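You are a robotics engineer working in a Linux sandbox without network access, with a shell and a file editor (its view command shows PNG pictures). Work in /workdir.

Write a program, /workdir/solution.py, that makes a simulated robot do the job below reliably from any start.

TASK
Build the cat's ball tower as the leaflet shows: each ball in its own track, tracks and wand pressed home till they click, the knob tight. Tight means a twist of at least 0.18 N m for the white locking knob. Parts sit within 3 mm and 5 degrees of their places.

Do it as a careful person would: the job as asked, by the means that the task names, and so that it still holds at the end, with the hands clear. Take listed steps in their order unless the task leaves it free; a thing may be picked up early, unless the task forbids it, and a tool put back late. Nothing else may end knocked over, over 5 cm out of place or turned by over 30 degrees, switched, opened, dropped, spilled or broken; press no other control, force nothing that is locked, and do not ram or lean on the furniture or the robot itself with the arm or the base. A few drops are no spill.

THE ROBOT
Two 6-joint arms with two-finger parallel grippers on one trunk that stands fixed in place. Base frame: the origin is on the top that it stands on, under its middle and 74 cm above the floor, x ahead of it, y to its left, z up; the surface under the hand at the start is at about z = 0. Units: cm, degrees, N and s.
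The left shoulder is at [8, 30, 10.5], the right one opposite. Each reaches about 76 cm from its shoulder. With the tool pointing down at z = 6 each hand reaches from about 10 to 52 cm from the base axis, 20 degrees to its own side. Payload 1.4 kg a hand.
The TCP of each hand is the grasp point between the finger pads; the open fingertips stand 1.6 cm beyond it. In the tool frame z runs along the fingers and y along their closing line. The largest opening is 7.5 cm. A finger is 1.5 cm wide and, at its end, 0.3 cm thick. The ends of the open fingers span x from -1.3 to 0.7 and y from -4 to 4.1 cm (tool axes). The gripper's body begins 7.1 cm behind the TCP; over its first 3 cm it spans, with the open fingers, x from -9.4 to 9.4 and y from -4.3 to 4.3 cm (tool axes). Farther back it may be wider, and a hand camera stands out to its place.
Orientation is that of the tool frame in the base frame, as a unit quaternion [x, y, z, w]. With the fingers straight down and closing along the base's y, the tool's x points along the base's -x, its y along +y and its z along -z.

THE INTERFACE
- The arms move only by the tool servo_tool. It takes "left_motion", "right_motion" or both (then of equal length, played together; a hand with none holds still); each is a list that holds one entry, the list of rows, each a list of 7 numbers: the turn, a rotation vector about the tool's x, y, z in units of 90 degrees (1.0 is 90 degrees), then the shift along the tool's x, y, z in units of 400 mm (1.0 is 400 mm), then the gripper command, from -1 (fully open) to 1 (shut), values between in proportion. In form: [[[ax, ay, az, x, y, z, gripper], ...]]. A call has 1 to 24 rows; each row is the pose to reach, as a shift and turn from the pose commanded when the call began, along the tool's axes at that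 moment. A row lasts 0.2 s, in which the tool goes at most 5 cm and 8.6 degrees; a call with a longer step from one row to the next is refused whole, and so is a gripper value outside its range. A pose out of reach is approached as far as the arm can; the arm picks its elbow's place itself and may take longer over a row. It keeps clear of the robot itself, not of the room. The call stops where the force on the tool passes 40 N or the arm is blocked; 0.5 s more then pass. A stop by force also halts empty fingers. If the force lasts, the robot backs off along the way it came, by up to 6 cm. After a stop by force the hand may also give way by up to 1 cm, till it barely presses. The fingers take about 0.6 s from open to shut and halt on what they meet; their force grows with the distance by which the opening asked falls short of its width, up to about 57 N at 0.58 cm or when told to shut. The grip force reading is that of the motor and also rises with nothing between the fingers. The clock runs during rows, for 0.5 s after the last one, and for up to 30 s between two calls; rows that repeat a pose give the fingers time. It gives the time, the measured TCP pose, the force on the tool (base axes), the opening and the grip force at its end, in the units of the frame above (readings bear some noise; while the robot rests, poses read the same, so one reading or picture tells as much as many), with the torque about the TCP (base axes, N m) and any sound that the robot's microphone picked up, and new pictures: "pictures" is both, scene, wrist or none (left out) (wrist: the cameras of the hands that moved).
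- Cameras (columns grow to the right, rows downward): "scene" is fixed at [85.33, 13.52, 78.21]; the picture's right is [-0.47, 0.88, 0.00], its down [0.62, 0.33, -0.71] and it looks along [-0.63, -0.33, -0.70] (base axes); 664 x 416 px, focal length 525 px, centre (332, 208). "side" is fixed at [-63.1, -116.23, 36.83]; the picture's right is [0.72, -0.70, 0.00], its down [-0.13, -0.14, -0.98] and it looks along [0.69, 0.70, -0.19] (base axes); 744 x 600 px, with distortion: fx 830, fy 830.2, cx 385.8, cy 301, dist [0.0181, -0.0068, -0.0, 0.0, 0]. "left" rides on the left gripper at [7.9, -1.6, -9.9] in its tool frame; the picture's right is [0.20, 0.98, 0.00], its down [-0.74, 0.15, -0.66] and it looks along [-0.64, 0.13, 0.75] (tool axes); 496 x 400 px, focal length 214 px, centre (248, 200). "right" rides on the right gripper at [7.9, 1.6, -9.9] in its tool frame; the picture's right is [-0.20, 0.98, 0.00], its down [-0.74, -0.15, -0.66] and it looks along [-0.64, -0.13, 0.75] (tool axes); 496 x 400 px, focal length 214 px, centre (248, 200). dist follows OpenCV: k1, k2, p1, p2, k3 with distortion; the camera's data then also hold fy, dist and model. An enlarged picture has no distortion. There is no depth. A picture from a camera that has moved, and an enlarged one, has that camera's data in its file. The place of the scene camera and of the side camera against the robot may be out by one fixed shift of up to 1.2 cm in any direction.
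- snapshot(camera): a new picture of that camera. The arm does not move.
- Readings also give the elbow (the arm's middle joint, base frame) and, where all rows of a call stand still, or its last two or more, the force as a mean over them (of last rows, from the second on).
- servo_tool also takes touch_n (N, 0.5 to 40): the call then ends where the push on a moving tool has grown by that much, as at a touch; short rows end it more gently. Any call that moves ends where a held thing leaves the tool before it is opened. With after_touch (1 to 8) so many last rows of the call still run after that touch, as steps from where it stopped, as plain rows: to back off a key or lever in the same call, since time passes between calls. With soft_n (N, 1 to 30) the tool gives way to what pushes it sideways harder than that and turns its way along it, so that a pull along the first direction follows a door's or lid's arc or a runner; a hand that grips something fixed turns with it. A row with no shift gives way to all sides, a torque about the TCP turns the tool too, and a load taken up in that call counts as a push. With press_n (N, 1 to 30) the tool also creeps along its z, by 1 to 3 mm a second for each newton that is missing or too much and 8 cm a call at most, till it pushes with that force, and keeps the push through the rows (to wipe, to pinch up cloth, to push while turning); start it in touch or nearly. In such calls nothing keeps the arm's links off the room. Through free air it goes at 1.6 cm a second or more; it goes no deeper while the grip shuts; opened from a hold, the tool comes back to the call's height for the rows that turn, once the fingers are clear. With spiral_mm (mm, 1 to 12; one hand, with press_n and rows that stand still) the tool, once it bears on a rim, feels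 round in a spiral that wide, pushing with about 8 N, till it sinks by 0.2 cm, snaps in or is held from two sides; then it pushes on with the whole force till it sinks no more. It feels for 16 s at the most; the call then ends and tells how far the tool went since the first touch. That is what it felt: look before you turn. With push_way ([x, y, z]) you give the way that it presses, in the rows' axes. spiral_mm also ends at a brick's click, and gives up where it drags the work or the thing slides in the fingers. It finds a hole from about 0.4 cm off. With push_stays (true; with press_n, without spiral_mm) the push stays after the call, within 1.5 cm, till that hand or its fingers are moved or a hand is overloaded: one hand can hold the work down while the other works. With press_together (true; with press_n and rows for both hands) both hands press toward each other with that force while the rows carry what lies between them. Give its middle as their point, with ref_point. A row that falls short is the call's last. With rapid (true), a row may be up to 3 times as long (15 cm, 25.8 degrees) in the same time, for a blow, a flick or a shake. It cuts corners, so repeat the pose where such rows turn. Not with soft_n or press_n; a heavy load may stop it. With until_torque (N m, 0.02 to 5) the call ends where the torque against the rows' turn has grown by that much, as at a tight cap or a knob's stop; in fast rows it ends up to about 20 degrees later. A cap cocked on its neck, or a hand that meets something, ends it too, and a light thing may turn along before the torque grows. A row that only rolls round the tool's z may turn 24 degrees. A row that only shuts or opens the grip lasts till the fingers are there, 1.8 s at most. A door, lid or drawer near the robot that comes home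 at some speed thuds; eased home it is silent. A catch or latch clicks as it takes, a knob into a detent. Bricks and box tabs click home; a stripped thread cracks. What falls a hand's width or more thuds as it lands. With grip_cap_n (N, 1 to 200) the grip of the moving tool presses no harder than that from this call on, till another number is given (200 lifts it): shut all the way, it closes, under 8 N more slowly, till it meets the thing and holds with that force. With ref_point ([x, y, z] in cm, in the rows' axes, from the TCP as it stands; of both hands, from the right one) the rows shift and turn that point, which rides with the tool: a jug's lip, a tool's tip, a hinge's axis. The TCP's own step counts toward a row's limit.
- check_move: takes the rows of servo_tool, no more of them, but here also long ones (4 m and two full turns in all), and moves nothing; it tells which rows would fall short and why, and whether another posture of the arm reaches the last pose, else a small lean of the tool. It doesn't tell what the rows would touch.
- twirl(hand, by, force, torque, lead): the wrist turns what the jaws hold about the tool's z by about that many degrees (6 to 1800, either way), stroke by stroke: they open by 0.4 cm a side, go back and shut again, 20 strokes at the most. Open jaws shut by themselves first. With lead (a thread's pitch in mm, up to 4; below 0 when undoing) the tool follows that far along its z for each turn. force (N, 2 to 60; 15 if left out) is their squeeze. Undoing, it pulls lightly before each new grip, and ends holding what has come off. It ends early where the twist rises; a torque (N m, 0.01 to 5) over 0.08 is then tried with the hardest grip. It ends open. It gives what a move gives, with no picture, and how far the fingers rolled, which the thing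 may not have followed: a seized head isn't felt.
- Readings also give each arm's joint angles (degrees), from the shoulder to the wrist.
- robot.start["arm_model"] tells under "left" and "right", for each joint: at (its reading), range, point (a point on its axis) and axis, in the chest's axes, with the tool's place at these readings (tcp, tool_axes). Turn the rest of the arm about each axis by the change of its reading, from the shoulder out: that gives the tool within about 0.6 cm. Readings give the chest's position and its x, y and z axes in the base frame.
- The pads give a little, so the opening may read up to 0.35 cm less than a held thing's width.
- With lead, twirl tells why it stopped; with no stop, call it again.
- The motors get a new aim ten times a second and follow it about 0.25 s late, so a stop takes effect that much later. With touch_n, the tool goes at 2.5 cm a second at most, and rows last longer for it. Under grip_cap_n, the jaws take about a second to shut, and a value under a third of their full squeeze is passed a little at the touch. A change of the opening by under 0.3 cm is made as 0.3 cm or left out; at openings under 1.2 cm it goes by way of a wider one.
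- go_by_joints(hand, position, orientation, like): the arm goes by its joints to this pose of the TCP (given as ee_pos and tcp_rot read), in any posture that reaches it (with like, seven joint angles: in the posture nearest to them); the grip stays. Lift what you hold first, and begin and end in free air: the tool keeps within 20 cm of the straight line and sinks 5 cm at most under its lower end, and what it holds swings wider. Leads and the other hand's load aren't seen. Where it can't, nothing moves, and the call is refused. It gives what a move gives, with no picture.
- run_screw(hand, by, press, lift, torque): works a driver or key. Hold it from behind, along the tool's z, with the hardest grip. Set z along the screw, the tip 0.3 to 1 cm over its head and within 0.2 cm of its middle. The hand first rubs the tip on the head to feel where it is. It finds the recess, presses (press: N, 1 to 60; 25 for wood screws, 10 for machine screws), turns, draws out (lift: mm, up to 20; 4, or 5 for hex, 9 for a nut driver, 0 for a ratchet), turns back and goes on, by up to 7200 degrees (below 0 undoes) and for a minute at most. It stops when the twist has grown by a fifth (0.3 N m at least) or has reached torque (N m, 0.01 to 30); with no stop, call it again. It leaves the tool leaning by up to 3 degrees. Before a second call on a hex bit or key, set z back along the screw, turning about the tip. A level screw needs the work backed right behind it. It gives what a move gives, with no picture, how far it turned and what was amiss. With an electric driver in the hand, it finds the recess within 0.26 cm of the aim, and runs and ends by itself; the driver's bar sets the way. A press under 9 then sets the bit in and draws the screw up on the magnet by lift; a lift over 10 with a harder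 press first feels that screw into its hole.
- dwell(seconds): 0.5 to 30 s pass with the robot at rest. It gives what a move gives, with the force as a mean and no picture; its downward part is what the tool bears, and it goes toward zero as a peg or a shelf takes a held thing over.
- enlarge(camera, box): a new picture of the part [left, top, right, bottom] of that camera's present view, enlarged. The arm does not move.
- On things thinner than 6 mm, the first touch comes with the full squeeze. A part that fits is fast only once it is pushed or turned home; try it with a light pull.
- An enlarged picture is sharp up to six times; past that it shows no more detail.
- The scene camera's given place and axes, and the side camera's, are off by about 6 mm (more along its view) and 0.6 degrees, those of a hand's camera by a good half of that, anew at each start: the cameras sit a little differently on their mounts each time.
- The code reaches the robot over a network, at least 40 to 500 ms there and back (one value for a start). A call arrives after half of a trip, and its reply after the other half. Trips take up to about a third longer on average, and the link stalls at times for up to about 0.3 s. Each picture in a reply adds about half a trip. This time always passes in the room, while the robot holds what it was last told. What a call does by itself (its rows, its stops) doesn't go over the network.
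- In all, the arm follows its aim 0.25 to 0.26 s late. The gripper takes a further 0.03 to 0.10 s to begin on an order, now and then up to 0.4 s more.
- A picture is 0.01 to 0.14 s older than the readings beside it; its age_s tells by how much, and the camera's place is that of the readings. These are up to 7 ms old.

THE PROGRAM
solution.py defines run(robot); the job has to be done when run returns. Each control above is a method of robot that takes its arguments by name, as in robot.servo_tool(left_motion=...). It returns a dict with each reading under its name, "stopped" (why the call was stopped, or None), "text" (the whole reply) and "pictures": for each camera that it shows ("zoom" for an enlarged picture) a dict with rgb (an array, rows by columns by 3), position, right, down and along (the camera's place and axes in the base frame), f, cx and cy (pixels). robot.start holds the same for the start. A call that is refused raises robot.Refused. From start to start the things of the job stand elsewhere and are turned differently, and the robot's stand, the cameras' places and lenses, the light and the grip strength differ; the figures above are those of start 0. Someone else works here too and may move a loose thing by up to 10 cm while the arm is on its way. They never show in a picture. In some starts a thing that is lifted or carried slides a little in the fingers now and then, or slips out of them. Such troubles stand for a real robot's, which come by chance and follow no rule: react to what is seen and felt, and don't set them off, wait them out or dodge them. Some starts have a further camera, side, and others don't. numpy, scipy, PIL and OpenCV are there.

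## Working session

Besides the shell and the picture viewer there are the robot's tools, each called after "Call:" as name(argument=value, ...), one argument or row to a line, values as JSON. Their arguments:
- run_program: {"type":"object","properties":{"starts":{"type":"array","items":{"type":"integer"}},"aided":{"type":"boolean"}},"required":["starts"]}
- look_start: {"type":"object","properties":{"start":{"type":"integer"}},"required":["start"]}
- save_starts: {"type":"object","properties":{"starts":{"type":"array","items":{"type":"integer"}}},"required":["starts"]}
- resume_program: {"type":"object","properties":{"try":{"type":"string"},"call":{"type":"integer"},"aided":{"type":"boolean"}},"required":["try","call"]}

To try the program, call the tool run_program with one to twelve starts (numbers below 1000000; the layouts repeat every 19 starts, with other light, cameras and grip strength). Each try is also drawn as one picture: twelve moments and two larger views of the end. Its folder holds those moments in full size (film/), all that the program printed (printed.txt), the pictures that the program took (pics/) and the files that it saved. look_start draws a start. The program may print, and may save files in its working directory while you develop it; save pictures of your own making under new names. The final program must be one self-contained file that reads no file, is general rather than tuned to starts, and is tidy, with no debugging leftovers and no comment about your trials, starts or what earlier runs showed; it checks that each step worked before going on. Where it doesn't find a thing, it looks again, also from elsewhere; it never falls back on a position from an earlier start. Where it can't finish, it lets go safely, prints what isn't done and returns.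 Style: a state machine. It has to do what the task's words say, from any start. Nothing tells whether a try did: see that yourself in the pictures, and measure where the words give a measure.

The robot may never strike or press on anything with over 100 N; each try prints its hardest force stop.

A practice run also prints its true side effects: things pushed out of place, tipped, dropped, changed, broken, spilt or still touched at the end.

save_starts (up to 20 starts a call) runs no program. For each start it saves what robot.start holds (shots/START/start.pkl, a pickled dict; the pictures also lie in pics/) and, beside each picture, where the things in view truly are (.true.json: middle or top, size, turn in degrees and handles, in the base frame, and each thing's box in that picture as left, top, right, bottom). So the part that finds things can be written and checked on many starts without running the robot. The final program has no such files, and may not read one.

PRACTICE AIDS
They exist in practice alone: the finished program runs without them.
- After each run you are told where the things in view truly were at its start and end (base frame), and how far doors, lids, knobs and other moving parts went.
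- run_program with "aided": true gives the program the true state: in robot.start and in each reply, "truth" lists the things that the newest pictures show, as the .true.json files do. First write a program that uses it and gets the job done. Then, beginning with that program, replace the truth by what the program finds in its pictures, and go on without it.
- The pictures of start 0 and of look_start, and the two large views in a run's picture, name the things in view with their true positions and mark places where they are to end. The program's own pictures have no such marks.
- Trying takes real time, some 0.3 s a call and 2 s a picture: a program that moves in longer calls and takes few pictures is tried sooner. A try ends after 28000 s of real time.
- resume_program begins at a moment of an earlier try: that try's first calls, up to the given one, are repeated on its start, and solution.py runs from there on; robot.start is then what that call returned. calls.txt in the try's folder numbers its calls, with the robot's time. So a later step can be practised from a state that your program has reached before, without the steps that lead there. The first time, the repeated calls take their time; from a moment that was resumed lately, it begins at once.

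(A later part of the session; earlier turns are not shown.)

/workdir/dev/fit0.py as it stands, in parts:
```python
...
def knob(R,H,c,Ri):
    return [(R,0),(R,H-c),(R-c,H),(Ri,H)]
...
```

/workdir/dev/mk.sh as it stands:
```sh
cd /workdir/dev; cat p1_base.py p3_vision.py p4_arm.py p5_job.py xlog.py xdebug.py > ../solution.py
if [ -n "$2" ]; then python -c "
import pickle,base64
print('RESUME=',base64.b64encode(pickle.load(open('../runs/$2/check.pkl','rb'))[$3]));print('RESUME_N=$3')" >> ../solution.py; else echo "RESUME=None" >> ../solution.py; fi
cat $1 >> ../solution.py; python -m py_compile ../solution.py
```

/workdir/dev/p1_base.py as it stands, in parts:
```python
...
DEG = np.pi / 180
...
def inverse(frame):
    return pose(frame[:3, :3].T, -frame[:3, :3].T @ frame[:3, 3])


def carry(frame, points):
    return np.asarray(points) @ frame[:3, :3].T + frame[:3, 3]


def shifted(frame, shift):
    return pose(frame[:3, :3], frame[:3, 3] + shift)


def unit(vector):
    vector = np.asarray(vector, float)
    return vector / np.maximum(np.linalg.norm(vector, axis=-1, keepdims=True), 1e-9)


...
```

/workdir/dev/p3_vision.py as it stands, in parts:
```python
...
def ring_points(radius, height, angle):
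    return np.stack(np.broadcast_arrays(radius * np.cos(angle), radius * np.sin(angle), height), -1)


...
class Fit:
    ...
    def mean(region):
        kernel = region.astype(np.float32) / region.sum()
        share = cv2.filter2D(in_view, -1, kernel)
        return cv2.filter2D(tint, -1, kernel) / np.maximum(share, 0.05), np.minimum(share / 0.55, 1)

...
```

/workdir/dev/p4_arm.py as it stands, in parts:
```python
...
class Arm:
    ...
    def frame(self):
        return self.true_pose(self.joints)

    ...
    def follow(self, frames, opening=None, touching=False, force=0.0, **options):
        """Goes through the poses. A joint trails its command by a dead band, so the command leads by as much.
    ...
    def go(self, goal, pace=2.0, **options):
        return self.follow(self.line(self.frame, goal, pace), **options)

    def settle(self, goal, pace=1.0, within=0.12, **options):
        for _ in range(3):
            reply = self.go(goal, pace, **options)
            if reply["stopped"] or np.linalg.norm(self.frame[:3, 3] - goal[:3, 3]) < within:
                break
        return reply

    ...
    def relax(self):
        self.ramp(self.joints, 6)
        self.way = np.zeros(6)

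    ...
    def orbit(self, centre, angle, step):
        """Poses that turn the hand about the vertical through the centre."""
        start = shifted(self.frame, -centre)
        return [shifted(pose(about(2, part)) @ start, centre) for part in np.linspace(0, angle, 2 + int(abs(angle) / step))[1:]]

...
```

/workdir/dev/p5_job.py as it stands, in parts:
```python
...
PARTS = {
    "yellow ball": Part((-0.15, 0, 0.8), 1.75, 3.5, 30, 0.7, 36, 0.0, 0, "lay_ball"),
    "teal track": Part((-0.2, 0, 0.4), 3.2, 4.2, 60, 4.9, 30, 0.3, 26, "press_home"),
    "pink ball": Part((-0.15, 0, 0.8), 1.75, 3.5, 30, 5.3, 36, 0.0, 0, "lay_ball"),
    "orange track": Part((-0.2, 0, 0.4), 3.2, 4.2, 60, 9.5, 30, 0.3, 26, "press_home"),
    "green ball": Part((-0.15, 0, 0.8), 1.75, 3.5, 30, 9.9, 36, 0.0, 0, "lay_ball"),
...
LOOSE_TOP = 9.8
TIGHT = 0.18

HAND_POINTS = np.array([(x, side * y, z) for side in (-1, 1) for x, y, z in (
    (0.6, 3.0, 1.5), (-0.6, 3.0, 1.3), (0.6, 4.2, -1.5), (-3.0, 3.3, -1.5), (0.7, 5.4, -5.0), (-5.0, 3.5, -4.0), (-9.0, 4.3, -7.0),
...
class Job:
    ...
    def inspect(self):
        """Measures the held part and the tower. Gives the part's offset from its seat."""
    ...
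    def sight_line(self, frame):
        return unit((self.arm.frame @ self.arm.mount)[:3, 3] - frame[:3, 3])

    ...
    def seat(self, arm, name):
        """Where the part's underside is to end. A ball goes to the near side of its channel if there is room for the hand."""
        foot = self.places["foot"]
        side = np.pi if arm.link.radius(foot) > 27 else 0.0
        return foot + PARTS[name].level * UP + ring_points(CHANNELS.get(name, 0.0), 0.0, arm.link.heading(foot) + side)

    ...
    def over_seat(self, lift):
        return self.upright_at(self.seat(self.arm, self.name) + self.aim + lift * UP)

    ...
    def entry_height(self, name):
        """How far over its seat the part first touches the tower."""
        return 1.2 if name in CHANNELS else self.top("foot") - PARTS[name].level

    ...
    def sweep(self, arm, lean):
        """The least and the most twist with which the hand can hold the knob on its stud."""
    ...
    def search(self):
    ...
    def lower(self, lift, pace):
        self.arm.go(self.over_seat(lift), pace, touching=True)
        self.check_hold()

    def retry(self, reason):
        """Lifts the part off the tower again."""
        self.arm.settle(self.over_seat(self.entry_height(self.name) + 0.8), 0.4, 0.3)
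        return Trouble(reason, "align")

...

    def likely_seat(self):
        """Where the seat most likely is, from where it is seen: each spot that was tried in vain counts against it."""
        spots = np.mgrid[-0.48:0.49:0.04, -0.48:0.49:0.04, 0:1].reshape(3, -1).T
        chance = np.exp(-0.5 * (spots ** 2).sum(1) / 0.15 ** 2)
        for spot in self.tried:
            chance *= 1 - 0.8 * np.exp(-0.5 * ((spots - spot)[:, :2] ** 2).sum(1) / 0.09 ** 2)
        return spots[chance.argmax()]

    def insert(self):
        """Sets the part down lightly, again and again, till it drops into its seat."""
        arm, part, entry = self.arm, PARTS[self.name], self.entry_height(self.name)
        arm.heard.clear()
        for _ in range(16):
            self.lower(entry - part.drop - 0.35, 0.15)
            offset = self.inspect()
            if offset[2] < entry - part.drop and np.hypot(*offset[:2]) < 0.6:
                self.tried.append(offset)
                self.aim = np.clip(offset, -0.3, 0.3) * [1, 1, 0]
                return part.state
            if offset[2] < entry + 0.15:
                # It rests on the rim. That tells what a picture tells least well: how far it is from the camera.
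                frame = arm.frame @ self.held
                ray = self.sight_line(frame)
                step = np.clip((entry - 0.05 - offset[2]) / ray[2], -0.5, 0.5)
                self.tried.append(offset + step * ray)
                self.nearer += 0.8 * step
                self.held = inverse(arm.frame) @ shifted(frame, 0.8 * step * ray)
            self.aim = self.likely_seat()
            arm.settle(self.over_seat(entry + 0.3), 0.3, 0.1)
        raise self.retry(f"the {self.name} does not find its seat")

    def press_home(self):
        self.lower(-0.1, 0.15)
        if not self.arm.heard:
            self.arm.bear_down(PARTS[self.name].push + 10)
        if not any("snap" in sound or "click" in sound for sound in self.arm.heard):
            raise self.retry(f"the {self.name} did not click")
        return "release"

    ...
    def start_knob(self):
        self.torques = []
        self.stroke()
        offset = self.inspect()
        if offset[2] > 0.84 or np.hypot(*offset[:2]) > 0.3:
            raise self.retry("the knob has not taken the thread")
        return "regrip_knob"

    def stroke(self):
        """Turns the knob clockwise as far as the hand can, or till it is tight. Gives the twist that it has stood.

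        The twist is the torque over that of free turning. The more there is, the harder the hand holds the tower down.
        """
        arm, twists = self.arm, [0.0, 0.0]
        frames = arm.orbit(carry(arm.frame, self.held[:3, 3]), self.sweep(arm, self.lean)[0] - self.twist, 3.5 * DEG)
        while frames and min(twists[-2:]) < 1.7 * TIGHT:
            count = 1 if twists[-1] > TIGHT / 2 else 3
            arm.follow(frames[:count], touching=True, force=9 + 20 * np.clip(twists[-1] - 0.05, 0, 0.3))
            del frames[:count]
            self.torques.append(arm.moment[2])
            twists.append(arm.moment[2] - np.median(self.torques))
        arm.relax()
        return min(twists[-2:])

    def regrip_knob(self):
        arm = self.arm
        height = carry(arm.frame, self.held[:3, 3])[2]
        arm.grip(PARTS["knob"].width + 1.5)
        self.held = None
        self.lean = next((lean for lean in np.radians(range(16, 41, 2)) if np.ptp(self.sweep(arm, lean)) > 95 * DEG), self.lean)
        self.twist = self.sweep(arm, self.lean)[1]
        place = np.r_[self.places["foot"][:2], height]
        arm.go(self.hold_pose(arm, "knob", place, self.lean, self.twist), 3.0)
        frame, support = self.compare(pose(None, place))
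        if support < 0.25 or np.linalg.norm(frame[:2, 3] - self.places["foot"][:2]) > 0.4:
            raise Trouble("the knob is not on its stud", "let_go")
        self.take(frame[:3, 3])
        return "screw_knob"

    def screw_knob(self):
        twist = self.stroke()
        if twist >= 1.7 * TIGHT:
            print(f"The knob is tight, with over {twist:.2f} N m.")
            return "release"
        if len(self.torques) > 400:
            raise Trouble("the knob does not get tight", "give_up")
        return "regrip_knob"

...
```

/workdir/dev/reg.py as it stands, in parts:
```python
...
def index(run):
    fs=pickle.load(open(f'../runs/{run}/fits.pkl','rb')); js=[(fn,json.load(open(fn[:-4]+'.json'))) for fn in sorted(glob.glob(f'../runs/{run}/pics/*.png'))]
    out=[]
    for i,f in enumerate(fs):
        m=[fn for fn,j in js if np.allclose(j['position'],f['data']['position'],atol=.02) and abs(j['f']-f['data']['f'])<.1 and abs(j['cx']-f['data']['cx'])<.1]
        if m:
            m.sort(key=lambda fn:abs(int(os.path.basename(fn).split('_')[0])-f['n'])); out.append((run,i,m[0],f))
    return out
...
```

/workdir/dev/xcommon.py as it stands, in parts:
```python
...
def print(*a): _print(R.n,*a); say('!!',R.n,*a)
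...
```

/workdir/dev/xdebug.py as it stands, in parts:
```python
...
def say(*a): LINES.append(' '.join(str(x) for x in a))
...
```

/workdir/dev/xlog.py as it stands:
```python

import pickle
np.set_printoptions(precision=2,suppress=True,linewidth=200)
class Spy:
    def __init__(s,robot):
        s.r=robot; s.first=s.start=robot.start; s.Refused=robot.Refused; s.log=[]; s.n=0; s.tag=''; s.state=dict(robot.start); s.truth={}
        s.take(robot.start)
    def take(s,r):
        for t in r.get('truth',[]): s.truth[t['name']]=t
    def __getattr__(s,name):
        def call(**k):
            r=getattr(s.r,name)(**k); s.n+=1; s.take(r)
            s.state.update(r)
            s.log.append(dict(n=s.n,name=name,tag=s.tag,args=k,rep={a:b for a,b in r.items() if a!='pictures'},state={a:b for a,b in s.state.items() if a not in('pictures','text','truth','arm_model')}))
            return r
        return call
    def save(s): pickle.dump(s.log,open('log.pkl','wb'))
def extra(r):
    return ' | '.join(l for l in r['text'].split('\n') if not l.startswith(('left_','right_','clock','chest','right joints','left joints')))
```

View /tmp/m.png

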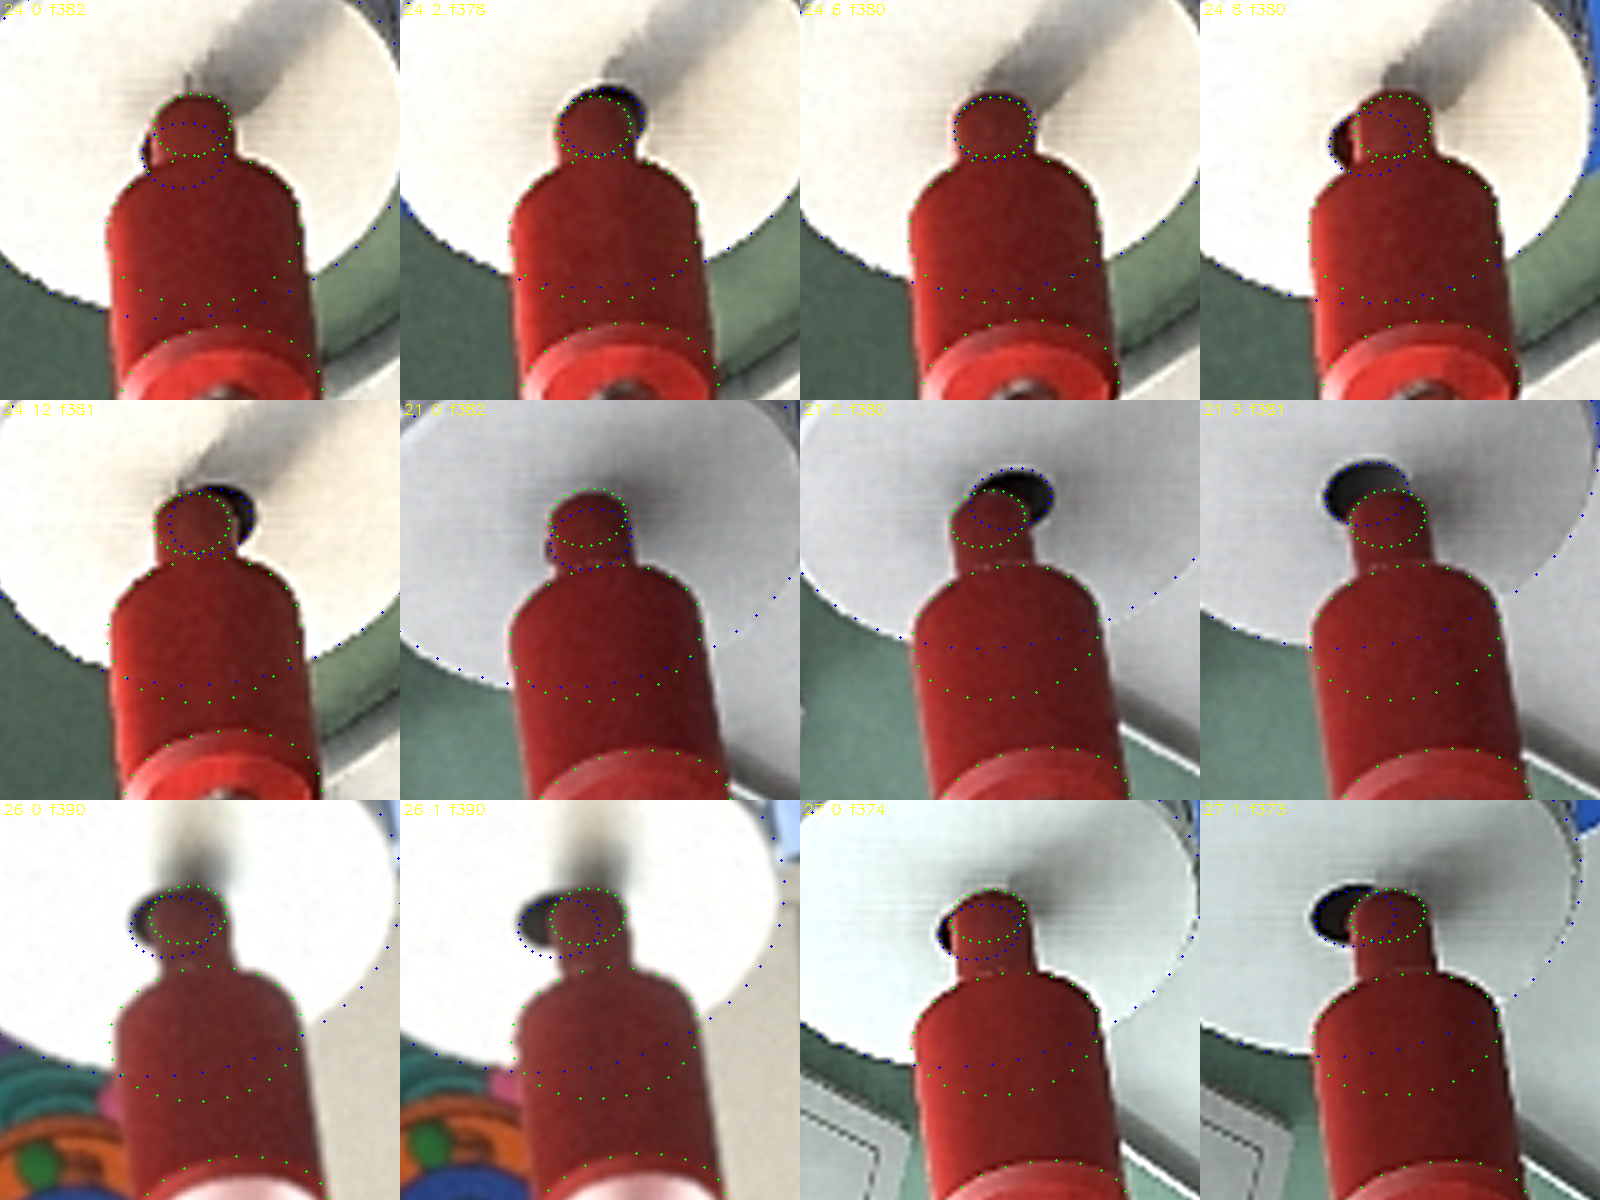

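```bash
cd /workdir/dev; cat xcommon.py > x7.py; cat >> x7.py <<'EOF'
def main(s):
    a=J.arm; entry=1.0; rng=np.random.default_rng(1); res={}
    def meas():
        o=J.inspect()
        if o[2]<0.55: return None
        if o[2]<entry+.15:
            fr=a.frame@J.held; ray=J.sight_line(fr); step=np.clip((entry-o[2])/ray[2],-.5,.5)
            J.nearer+=.8*step; J.held=inverse(a.frame)@shifted(fr,.8*step*ray); o=o+step*ray
        return o*[1,1,0]
    def at(xy,h):
        J.aim=np.array(xy,float); return J.over_seat(h)
    def peck(xy):
        a.settle(at(xy,entry+.3),.3,.1); a.go(at(xy,.2),.15,touching=True)
    def drag(o,force):
        end=-.2*unit(o)
        a.follow([at(p,entry) for p in np.linspace(o,end,9)[1:]],touching=True,force=force)
        a.go(at(end/2,.2),.15,touching=True)
    def spiral(o,force):
        t=np.linspace(0,1,22); pts=ring_points(.3*(1-.75*t),0,np.arctan2(o[1],o[0])+np.pi+t*5*np.pi)
        a.follow([at(p,entry) for p in pts],touching=True,force=force)
        a.go(at(np.zeros(3),.2),.15,touching=True)
    for rep in range(6):
        for name in ('peck','drag3','drag6','spiral4'):
            a.settle(at(np.r_[rng.normal(0,.15,2),0],entry+.9),.3,.2); J.inspect()
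            peck(np.r_[rng.normal(0,.12,2),0]); o=meas(); n=0; tr_=[]
            while o is not None and n<6:
                n+=1; tr_.append(o[:2].round(2))
                if name=='peck': peck(np.r_[rng.normal(0,.04,2),0])
                elif name[0]=='d': drag(o,int(name[-1]))
                else: spiral(o,4)
                o=meas()
            res.setdefault(name,[]).append(n if o is None else 9); say('RES',name,n,o is None,*tr_,'tilt',np.degrees((a.frame@J.held)[:2,2]),a.heard)
            if a.heard: print(res); return
    print(res)
EOF
sh mk.sh x7.py 022_start24 502
```

```text
(no output)
```

Call:
resume_program(
  try="022_start24",
  call=502,
  aided=true,
)

```text
start 24: the program crashed; ended at 1249 s after 172 calls; force stops 0; side effects: bt wand is still touched; picture: runs/023_start24/film.png
truly, at the start (base frame, cm): purple track foot middle [23.7, -4.4, 3.0], turned 127.0 degrees; yellow track ball middle [20.9, -32.7, 2.2], turned -95.0 degrees; pink track ball middle [20.3, -40.7, 2.2], turned -95.0 degrees; green track ball middle [21.6, -24.8, 2.2], turned -95.0 degrees; blue track cover middle [36.2, 34.5, 1.3], turned -92.0 degrees; teal track middle [23.0, 25.4, 3.2], turned -92.0 degrees; orange track middle [34.8, -28.9, 4.1], turned -95.0 degrees; white locking knob middle [29.2, -41.5, 1.7], turned -95.0 degrees; red teaser wand middle [38.7, -42.7, 5.2], turned -95.0 degrees; white track tray middle [28.1, 28.8, 0.6], turned -92.0 degrees; purple t-shirt middle [59.2, 43.8, 4.4], its own corners (two of the hem, then the upper outer ends) [[49.8, 43.0, 0.3], [60.2, 45.6, 0.2], [51.1, 30.9, 1.2], [52.3, 49.7, 0.1]], the middle of its top edge [70.2, 40.6, 0.5], 12% lying open; grey ball tray middle [30.4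, -33.5, 0.9], turned -95.0 degrees; ball tower leaflet middle [57.8, -6.0, 13.3], turned -87.0 degrees
truly, at the end (base frame, cm): purple track foot middle [24.1, -4.4, 3.0], turned 127.0 degrees; yellow track ball middle [20.2, -10.0, 2.5], turned 22.0 degrees; pink track ball middle [21.0, -8.8, 7.1], turned 26.0 degrees; green track ball middle [22.1, -8.1, 11.7], turned -29.0 degrees; blue track cover middle [24.1, -4.4, 15.0], turned -175.0 degrees; teal track middle [24.1, -4.4, 7.7], turned -165.0 degrees; orange track middle [24.1, -4.4, 13.2], turned -46.0 degrees; white locking knob middle [24.1, -4.4, 17.2], turned 20.0 degrees; red teaser wand middle [27.2, 1.0, 26.5], turned -47.0 degrees; white track tray middle [28.1, 28.8, 0.6], turned -92.0 degrees; ball tower leaflet middle [57.8, -6.0, 13.3], turned -87.0 degrees; grey ball tray middle [30.4, -33.5, 0.9], turned -95.0 degrees
Traceback (most recent call last):
  File "solution.py", line 1498, in run
    main(s)
    ~~~~^^^
  File "solution.py", line 1525, in main
    peck(np.r_[rng.normal(0,.12,2),0]); o=meas(); n=0; tr_=[]
                                          ~~~~^^
  File "solution.py", line 1504, in meas
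    o=J.inspect()
  File "solution.py", line 1485, in insp
    o=_insp(s); say('   offset',o,'aim',s.aim[:2],tr(s.name.split()[0],'foot')); return o
  File "solution.py", line 965, in inspect
    frame, support = self.compare(self.arm.frame @ self.held)
                     ~~~~~~~~~~~~^^^^^^^^^^^^^^^^^^^^^^^^^^^^
  File "solution.py", line 947, in compare
    raise self.lose("foot")
<run_path>.Trouble: the foot is not where it was
```

```bash
grep RES /workdir/runs/023_start24/say.txt | sed -e 's/  */ /g' | cut -c1-150
```

```text
RES peck 1 True [-0.2 -0.4] tilt [-0.3 -0.45] []
RES drag3 6 True [-0.19 0.09] [-0.15 0.05] [-0.15 0.04] [-0.16 0.02] [-0.13 0.03] [-0.17 -0.2 ] tilt [0.48 0.43] []
RES drag6 6 False [-0.35 -0.37] [-0.51 -0.57] [-0.61 -0.7 ] [-0.5 -0.55] [-0.5 -0.56] [-0.49 -0.6 ] tilt [1.66 1.16] []
RES spiral4 6 False [ 0.25 -0.03] [0.27 0.01] [0.27 0.01] [0.28 0.04] [0.31 0.08] [0.25 0.01] tilt [-0.73 -1.44] []
RES peck 6 False [-0.06 0.34] [0.12 0.36] [0.12 0.31] [0.11 0.28] [0.17 0.37] [0.19 0.34] tilt [-1.86 -2.73] []
RES drag3 6 False [0.28 0.36] [0.41 0.47] [0.41 0.46] [0.4 0.45] [0.44 0.47] [0.48 0.49] tilt [-2.87 -4.3 ] []
RES drag6 0 True tilt [ 6.35 10.01] []
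```

```bash
cd /workdir; grep -E "offset|RES|red3" runs/023_start24/say.txt | sed -e "s/[(),']//g" -e 's/  */ /g' -e 's/seen.*axis/axis/' -e 's/foot.*//' | awk '/red3/{a=$5" "$0; sub(/.*axis/,"axis",a); sub(/chg.*/,"",a); s=$5; next} {print $0, a, s}' | cut -c1-140 | sed -n '10,60p'
```

```text
 offset [-0.13 0.03 1. ] aim [ 0.1 -0.01] [wand [23.7 -4.6 22.9] 2 -16.0  axis [ 0. -1.36]  0.80
 offset [0. 0.01 0.75] aim [ 0.1 -0.02] [wand [23.8 -4.5 22.7] 2 -16.0  axis [-0.44 -0.31]  0.79
 offset [-0.12 -0.09 0.33] aim [0.07 0.08] [wand [23.8 -4.4 22.1] 1 -16.0  axis [0.52 0.34]  0.84
RES drag3 6 True [-0.19 0.09] [-0.15 0.05] [-0.15 0.04] [-0.16 0.02] [-0.13 0.03] [-0.17 -0.2 ] tilt [0.48 0.43] [] axis [0.52 0.34]  0.84
 offset [-0.05 -0.02 2.07] aim [0. 0.08] [wand [23.9 -4.4 23.7] 2 -16.0  axis [-0.81 -1.16]  0.82
 offset [-0.12 -0.1 0.59] aim [-0.09 -0.02] [wand [23.8 -4.4 22.3] 1 -16.0  axis [-0.08 -0.13]  0.81
 offset [-0.29 -0.3 0.66] aim [0.07 0.07] [wand [23.9 -4.4 22.1] 1 -16.0  axis [-0.89 -0.24]  0.81
 offset [-0.61 -0.7 1.17] aim [0.07 0.07] [wand [23.9 -4.4 22.1] 1 -16.0  axis [-0.11 -0.35]  0.78
 offset [-0.48 -0.53 0.98] aim [0.07 0.08] [wand [24.0 -4.3 22.1] 1 -16.0  axis [0.17 0.22]  0.81
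 offset [-0.45 -0.5 0.92] aim [0.07 0.07] [wand [24.0 -4.3 22.1] 2 -16.0  axis [0.71 0.96]  0.81
 offset [-0.51 -0.63 1.03] aim [0.07 0.07] [wand [24.0 -4.3 22.1] 1 -16.0  axis [-0.28 -0.13]  0.81
 offset [-0.55 -0.65 1. ] aim [0.06 0.08] [wand [24.0 -4.3 22.1] 1 -16.0  axis [1.65 1.1 ]  0.80
RES drag6 6 False [-0.35 -0.37] [-0.51 -0.57] [-0.61 -0.7 ] [-0.5 -0.55] [-0.5 -0.56] [-0.49 -0.6 ] tilt [1.66 1.16] [] axis [1.65 1.1 ]  0.
 offset [-0.53 -0.64 1.69] aim [-0.07 0.09] [wand [24.0 -4.3 22.8] 2 -16.0  axis [1.16 2.28]  0.83
 offset [ 0.25 -0.03 1.77] aim [ 0. -0.04] [wand [24.6 -3.9 22.9] 4 -16.0  axis [-1.62 -2.4 ]  0.82
 offset [0.27 0.01 1.76] aim [0. 0.] [wand [24.7 -3.9 22.9] 4 -16.0  axis [-1.64 -2.2 ]  0.85
 offset [0.27 0.01 1.79] aim [0. 0.] [wand [24.7 -3.8 22.9] 3 -16.0  axis [-1.74 -1.98]  0.82
 offset [0.28 0.04 1.8 ] aim [0. 0.] [wand [24.8 -3.7 22.9] 1 -16.0  axis [-1.49 -1.7 ]  0.83
 offset [0.31 0.08 1.76] aim [0. 0.] [wand [24.8 -3.6 22.9] 1 -16.0  axis [-1.25 -0.67]  0.84
 offset [0.25 0.01 1.77] aim [0. 0.] [wand [24.8 -3.7 22.9] 1 -16.0  axis [-0.89 -1.17]  0.83
 offset [ 0.21 -0. 1.72] aim [0. 0.] [wand [24.7 -3.7 22.9] 3 -16.0  axis [-0.73 -1.44]  0.80
RES spiral4 6 False [ 0.25 -0.03] [0.27 0.01] [0.27 0.01] [0.28 0.04] [0.31 0.08] [0.25 0.01] tilt [-0.73 -1.44] [] axis [-0.73 -1.44]  0.80
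 offset [-0.43 -0.09 1.76] aim [-0.12 -0.04] [wand [24.2 -3.7 22.9] 1 -15.0  axis [0.79 0.73]  0.83
 offset [-0.06 0.34 1.69] aim [ 0. -0.03] [wand [24.5 -3.4 22.9] 3 -16.0  axis [-1.02 -1.84]  0.82
 offset [0.12 0.36 1.73] aim [0.05 0.04] [wand [24.7 -3.3 22.9] 3 -16.0  axis [-0.56 -1.5 ]  0.79
 offset [0.12 0.31 1.69] aim [-0.11 -0.08] [wand [24.7 -3.4 22.9] 5 -16.0  axis [-1.3 -2.18]  0.75
 offset [0.11 0.28 1.69] aim [-0.01 -0.02] [wand [24.7 -3.4 22.9] 5 -16.0  axis [-1.24 -2.26]  0.76
 offset [0.17 0.37 1.62] aim [0.01 0.01] [wand [24.7 -3.5 22.9] 5 -16.0  axis [-1.13 -1.7 ]  0.76
 offset [0.19 0.34 1.59] aim [ 0.08 -0.04] [wand [24.7 -3.6 22.9] 6 -16.0  axis [-0.88 -2.04]  0.76
 offset [0.21 0.33 1.6 ] aim [-0.02 0.08] [wand [24.7 -3.6 22.9] 7 -16.0  axis [-1.86 -2.73]  0.79
RES peck 6 False [-0.06 0.34] [0.12 0.36] [0.12 0.31] [0.11 0.28] [0.17 0.37] [0.19 0.34] tilt [-1.86 -2.73] [] axis [-1.86 -2.73]  0.79
 offset [0.31 0.4 1.6 ] aim [0.1 0.1] [wand [24.8 -3.4 22.9] 4 -16.0  axis [-0.68 -0.48]  0.80
 offset [0.28 0.36 1.59] aim [-0.06 -0.2 ] [wand [24.6 -4.0 22.9] 11 -16.0  axis [-3.89 -6.87]  0.76
 offset [0.41 0.47 1.57] aim [-0.06 -0.08] [wand [24.8 -3.7 22.9] 8 -17.0  axis [-2.2 -3.94]  0.81
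 offset [0.41 0.46 1.6 ] aim [-0.07 -0.08] [wand [24.8 -3.8 22.9] 8 -17.0  axis [-2.57 -4.24]  0.83
 offset [0.4 0.45 1.66] aim [-0.07 -0.08] [wand [24.8 -3.7 22.9] 8 -17.0  axis [-2.7 -4.35]  0.83
 offset [0.44 0.47 1.63] aim [-0.07 -0.07] [wand [24.8 -3.7 22.9] 8 -17.0  axis [-2.55 -3.97]  0.84
 offset [0.48 0.49 1.62] aim [-0.07 -0.07] [wand [24.9 -3.8 22.9] 8 -17.0  axis [-2.84 -4.32]  0.84
 offset [0.48 0.48 1.65] aim [-0.07 -0.07] [wand [24.9 -3.7 22.9] 8 -17.0  axis [-2.87 -4.3 ]  0.84
RES drag3 6 False [0.28 0.36] [0.41 0.47] [0.41 0.46] [0.4 0.45] [0.44 0.47] [0.48 0.49] tilt [-2.87 -4.3 ] [] axis [-2.87 -4.3 ]  0.84
 offset [0.44 0.44 1.73] aim [0.03 0.02] [wand [25.0 -3.6 22.9] 6 -17.0  axis [-0.93 -2.22]  0.79
 offset [-2.16 -3.25 0.53] aim [-0.15 -0.08] [wand [25.8 -1.5 25.3] 104 -37.0  axis [-12.03 -18.1 ]  0.30
RES drag6 0 True tilt [ 6.35 10.01] [] axis [-12.03 -18.1 ]  0.30
 offset [-2.25 -3.41 4.51] aim [-0.01 -0.14] [wand [26.7 -0.1 27.6] 115 -41.0  axis [ -9.67 -15.35]  0.39
```

```bash
cd /workdir/dev; python - <<'EOF'
s=open('p5_job.py').read()
def rep(a,b):
    global s
    assert s.count(a)==1,(s.count(a),a); s=s.replace(a,b)
old=s[s.index("    def likely_seat(self):"):s.index("    def press_home(self):")]
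rep(old,'''    def likely_seat(self):
        """Where the seat most likely is, from where it is seen: each spot that was tried in vain counts against it."""
        spots = np.mgrid[-0.39:0.4:0.03, -0.39:0.4:0.03, 0:1].reshape(3, -1).T
        chance = np.exp(-0.5 * (spots ** 2).sum(1) / 0.1 ** 2)
        for spot in self.tried:
            chance *= 1 - 0.6 * np.exp(-0.5 * ((spots - spot)[:, :2] ** 2).sum(1) / 0.07 ** 2)
        return spots[chance.argmax()]

    def insert(self):
        """Sets the part down lightly, again and again, till it drops into its seat."""
        arm, part, entry = self.arm, PARTS[self.name], self.entry_height(self.name)
        arm.heard.clear()
        for _ in range(16):
            self.lower(entry - part.drop - 0.35, 0.15)
            offset = self.inspect()
            frame = arm.frame @ self.held
            ray = self.sight_line(frame)
            if offset[2] - self.nearer * ray[2] < entry - part.drop and np.hypot(*offset[:2]) < 0.6:
                self.tried.append(offset)
                self.aim = np.clip(offset, -0.15, 0.15) * [1, 1, 0]
                return part.state
            if self.name == "wand":
                # Its tip rests on the knob. That tells what a picture of so thin a thing tells badly: its distance.
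                step = np.clip(self.nearer + 0.8 * (entry - offset[2]) / ray[2], -0.2, 0.5) - self.nearer
                self.nearer, offset = self.nearer + step, offset + step * ray
                self.held = inverse(arm.frame) @ shifted(frame, step * ray)
            self.tried.append(offset)
            self.aim = self.likely_seat()
            arm.settle(self.over_seat(entry + 0.35), 0.3, 0.1)
        raise self.retry(f"the {self.name} does not find its seat")

''')
old=s[s.index("    def stroke(self):"):s.index("    def regrip_knob(self):")]
rep(old,'''    def knob_twist(self):
        """The twist that the knob has stood: the torque over that of free turning, in the mean of the last two readings."""
        return np.mean(self.torques[-2:]) - np.median(self.torques) if len(self.torques) > 3 else 0.0

    def stroke(self):
        """Turns the knob clockwise as far as the hand can, or till it is tight, and holds the tower down meanwhile."""
        arm = self.arm
        frames = arm.orbit(carry(arm.frame, self.held[:3, 3]), self.sweep(arm, self.lean)[0] - self.twist, 3.5 * DEG)
        while frames and self.knob_twist() < TIGHT + TWIST_MARGIN:
            count = 1 if self.knob_twist() > TIGHT / 3 else 3
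            arm.follow(frames[:count], touching=True, force=9 + 20 * np.clip(self.knob_twist(), 0, 0.3))
            del frames[:count]
            self.torques.append(arm.moment[2])
        arm.relax()

''')
rep('''        twist = self.stroke()
        if twist >= 1.7 * TIGHT:
            print(f"The knob is tight, with over {twist:.2f} N m.")
''','''        self.stroke()
        if self.knob_twist() >= TIGHT + TWIST_MARGIN:
            print(f"The knob is tight: it stood {self.knob_twist():.2f} N m.")
''')
rep("TIGHT = 0.18\n","TIGHT = 0.18\nTWIST_MARGIN = 0.15\n")
open('p5_job.py','w').write(s)
EOF
python - <<'EOF'
import re,glob,numpy as np
for r in sorted(glob.glob('/workdir/runs/022_*')):
    on=False; T=[]
    for l in open(r+'/say.txt'):
        if 'STATE' in l: 
            if on and T: T.pop()
            on='screw_knob' in l or 'start_knob' in l
        elif on and ' call ' in l: T.append(float(re.search(r'M \[([^\]]+)\]',l).group(1).split()[2]))
    T=np.array(T); m=np.median(T); print(r[-7:],len(T),'med %.2f'%m,'free sd %.3f max %.2f'%(T[:-12].std(),T[:-12].max()-m),(T[-9:]-m).round(2))
EOF
sh mk.sh xcommon.py
```

```text
start21 150 med 0.13 free sd 0.020 max 0.05 [ 0.03 -0.02 -0.02  0.04  0.19  0.28  0.41  0.56  0.77]
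start24 148 med 0.11 free sd 0.024 max 0.06 [ 0.02  0.03 -0.01 -0.01  0.03  0.2   0.3   0.38  0.52]
start25 148 med 0.12 free sd 0.022 max 0.05 [-0.01  0.01  0.    0.   -0.01  0.07  0.29  0.4   0.5 ]
start26 147 med 0.14 free sd 0.022 max 0.04 [-0.01 -0.02  0.01 -0.01  0.   -0.02  0.09  0.31  0.43]
start27 149 med 0.14 free sd 0.021 max 0.05 [-0.02 -0.01 -0.02 -0.05  0.    0.14  0.24  0.31  0.44]
start28 148 med 0.13 free sd 0.023 max 0.06 [-0.04  0.02 -0.01 -0.03  0.06  0.19  0.29  0.35  0.47]
```

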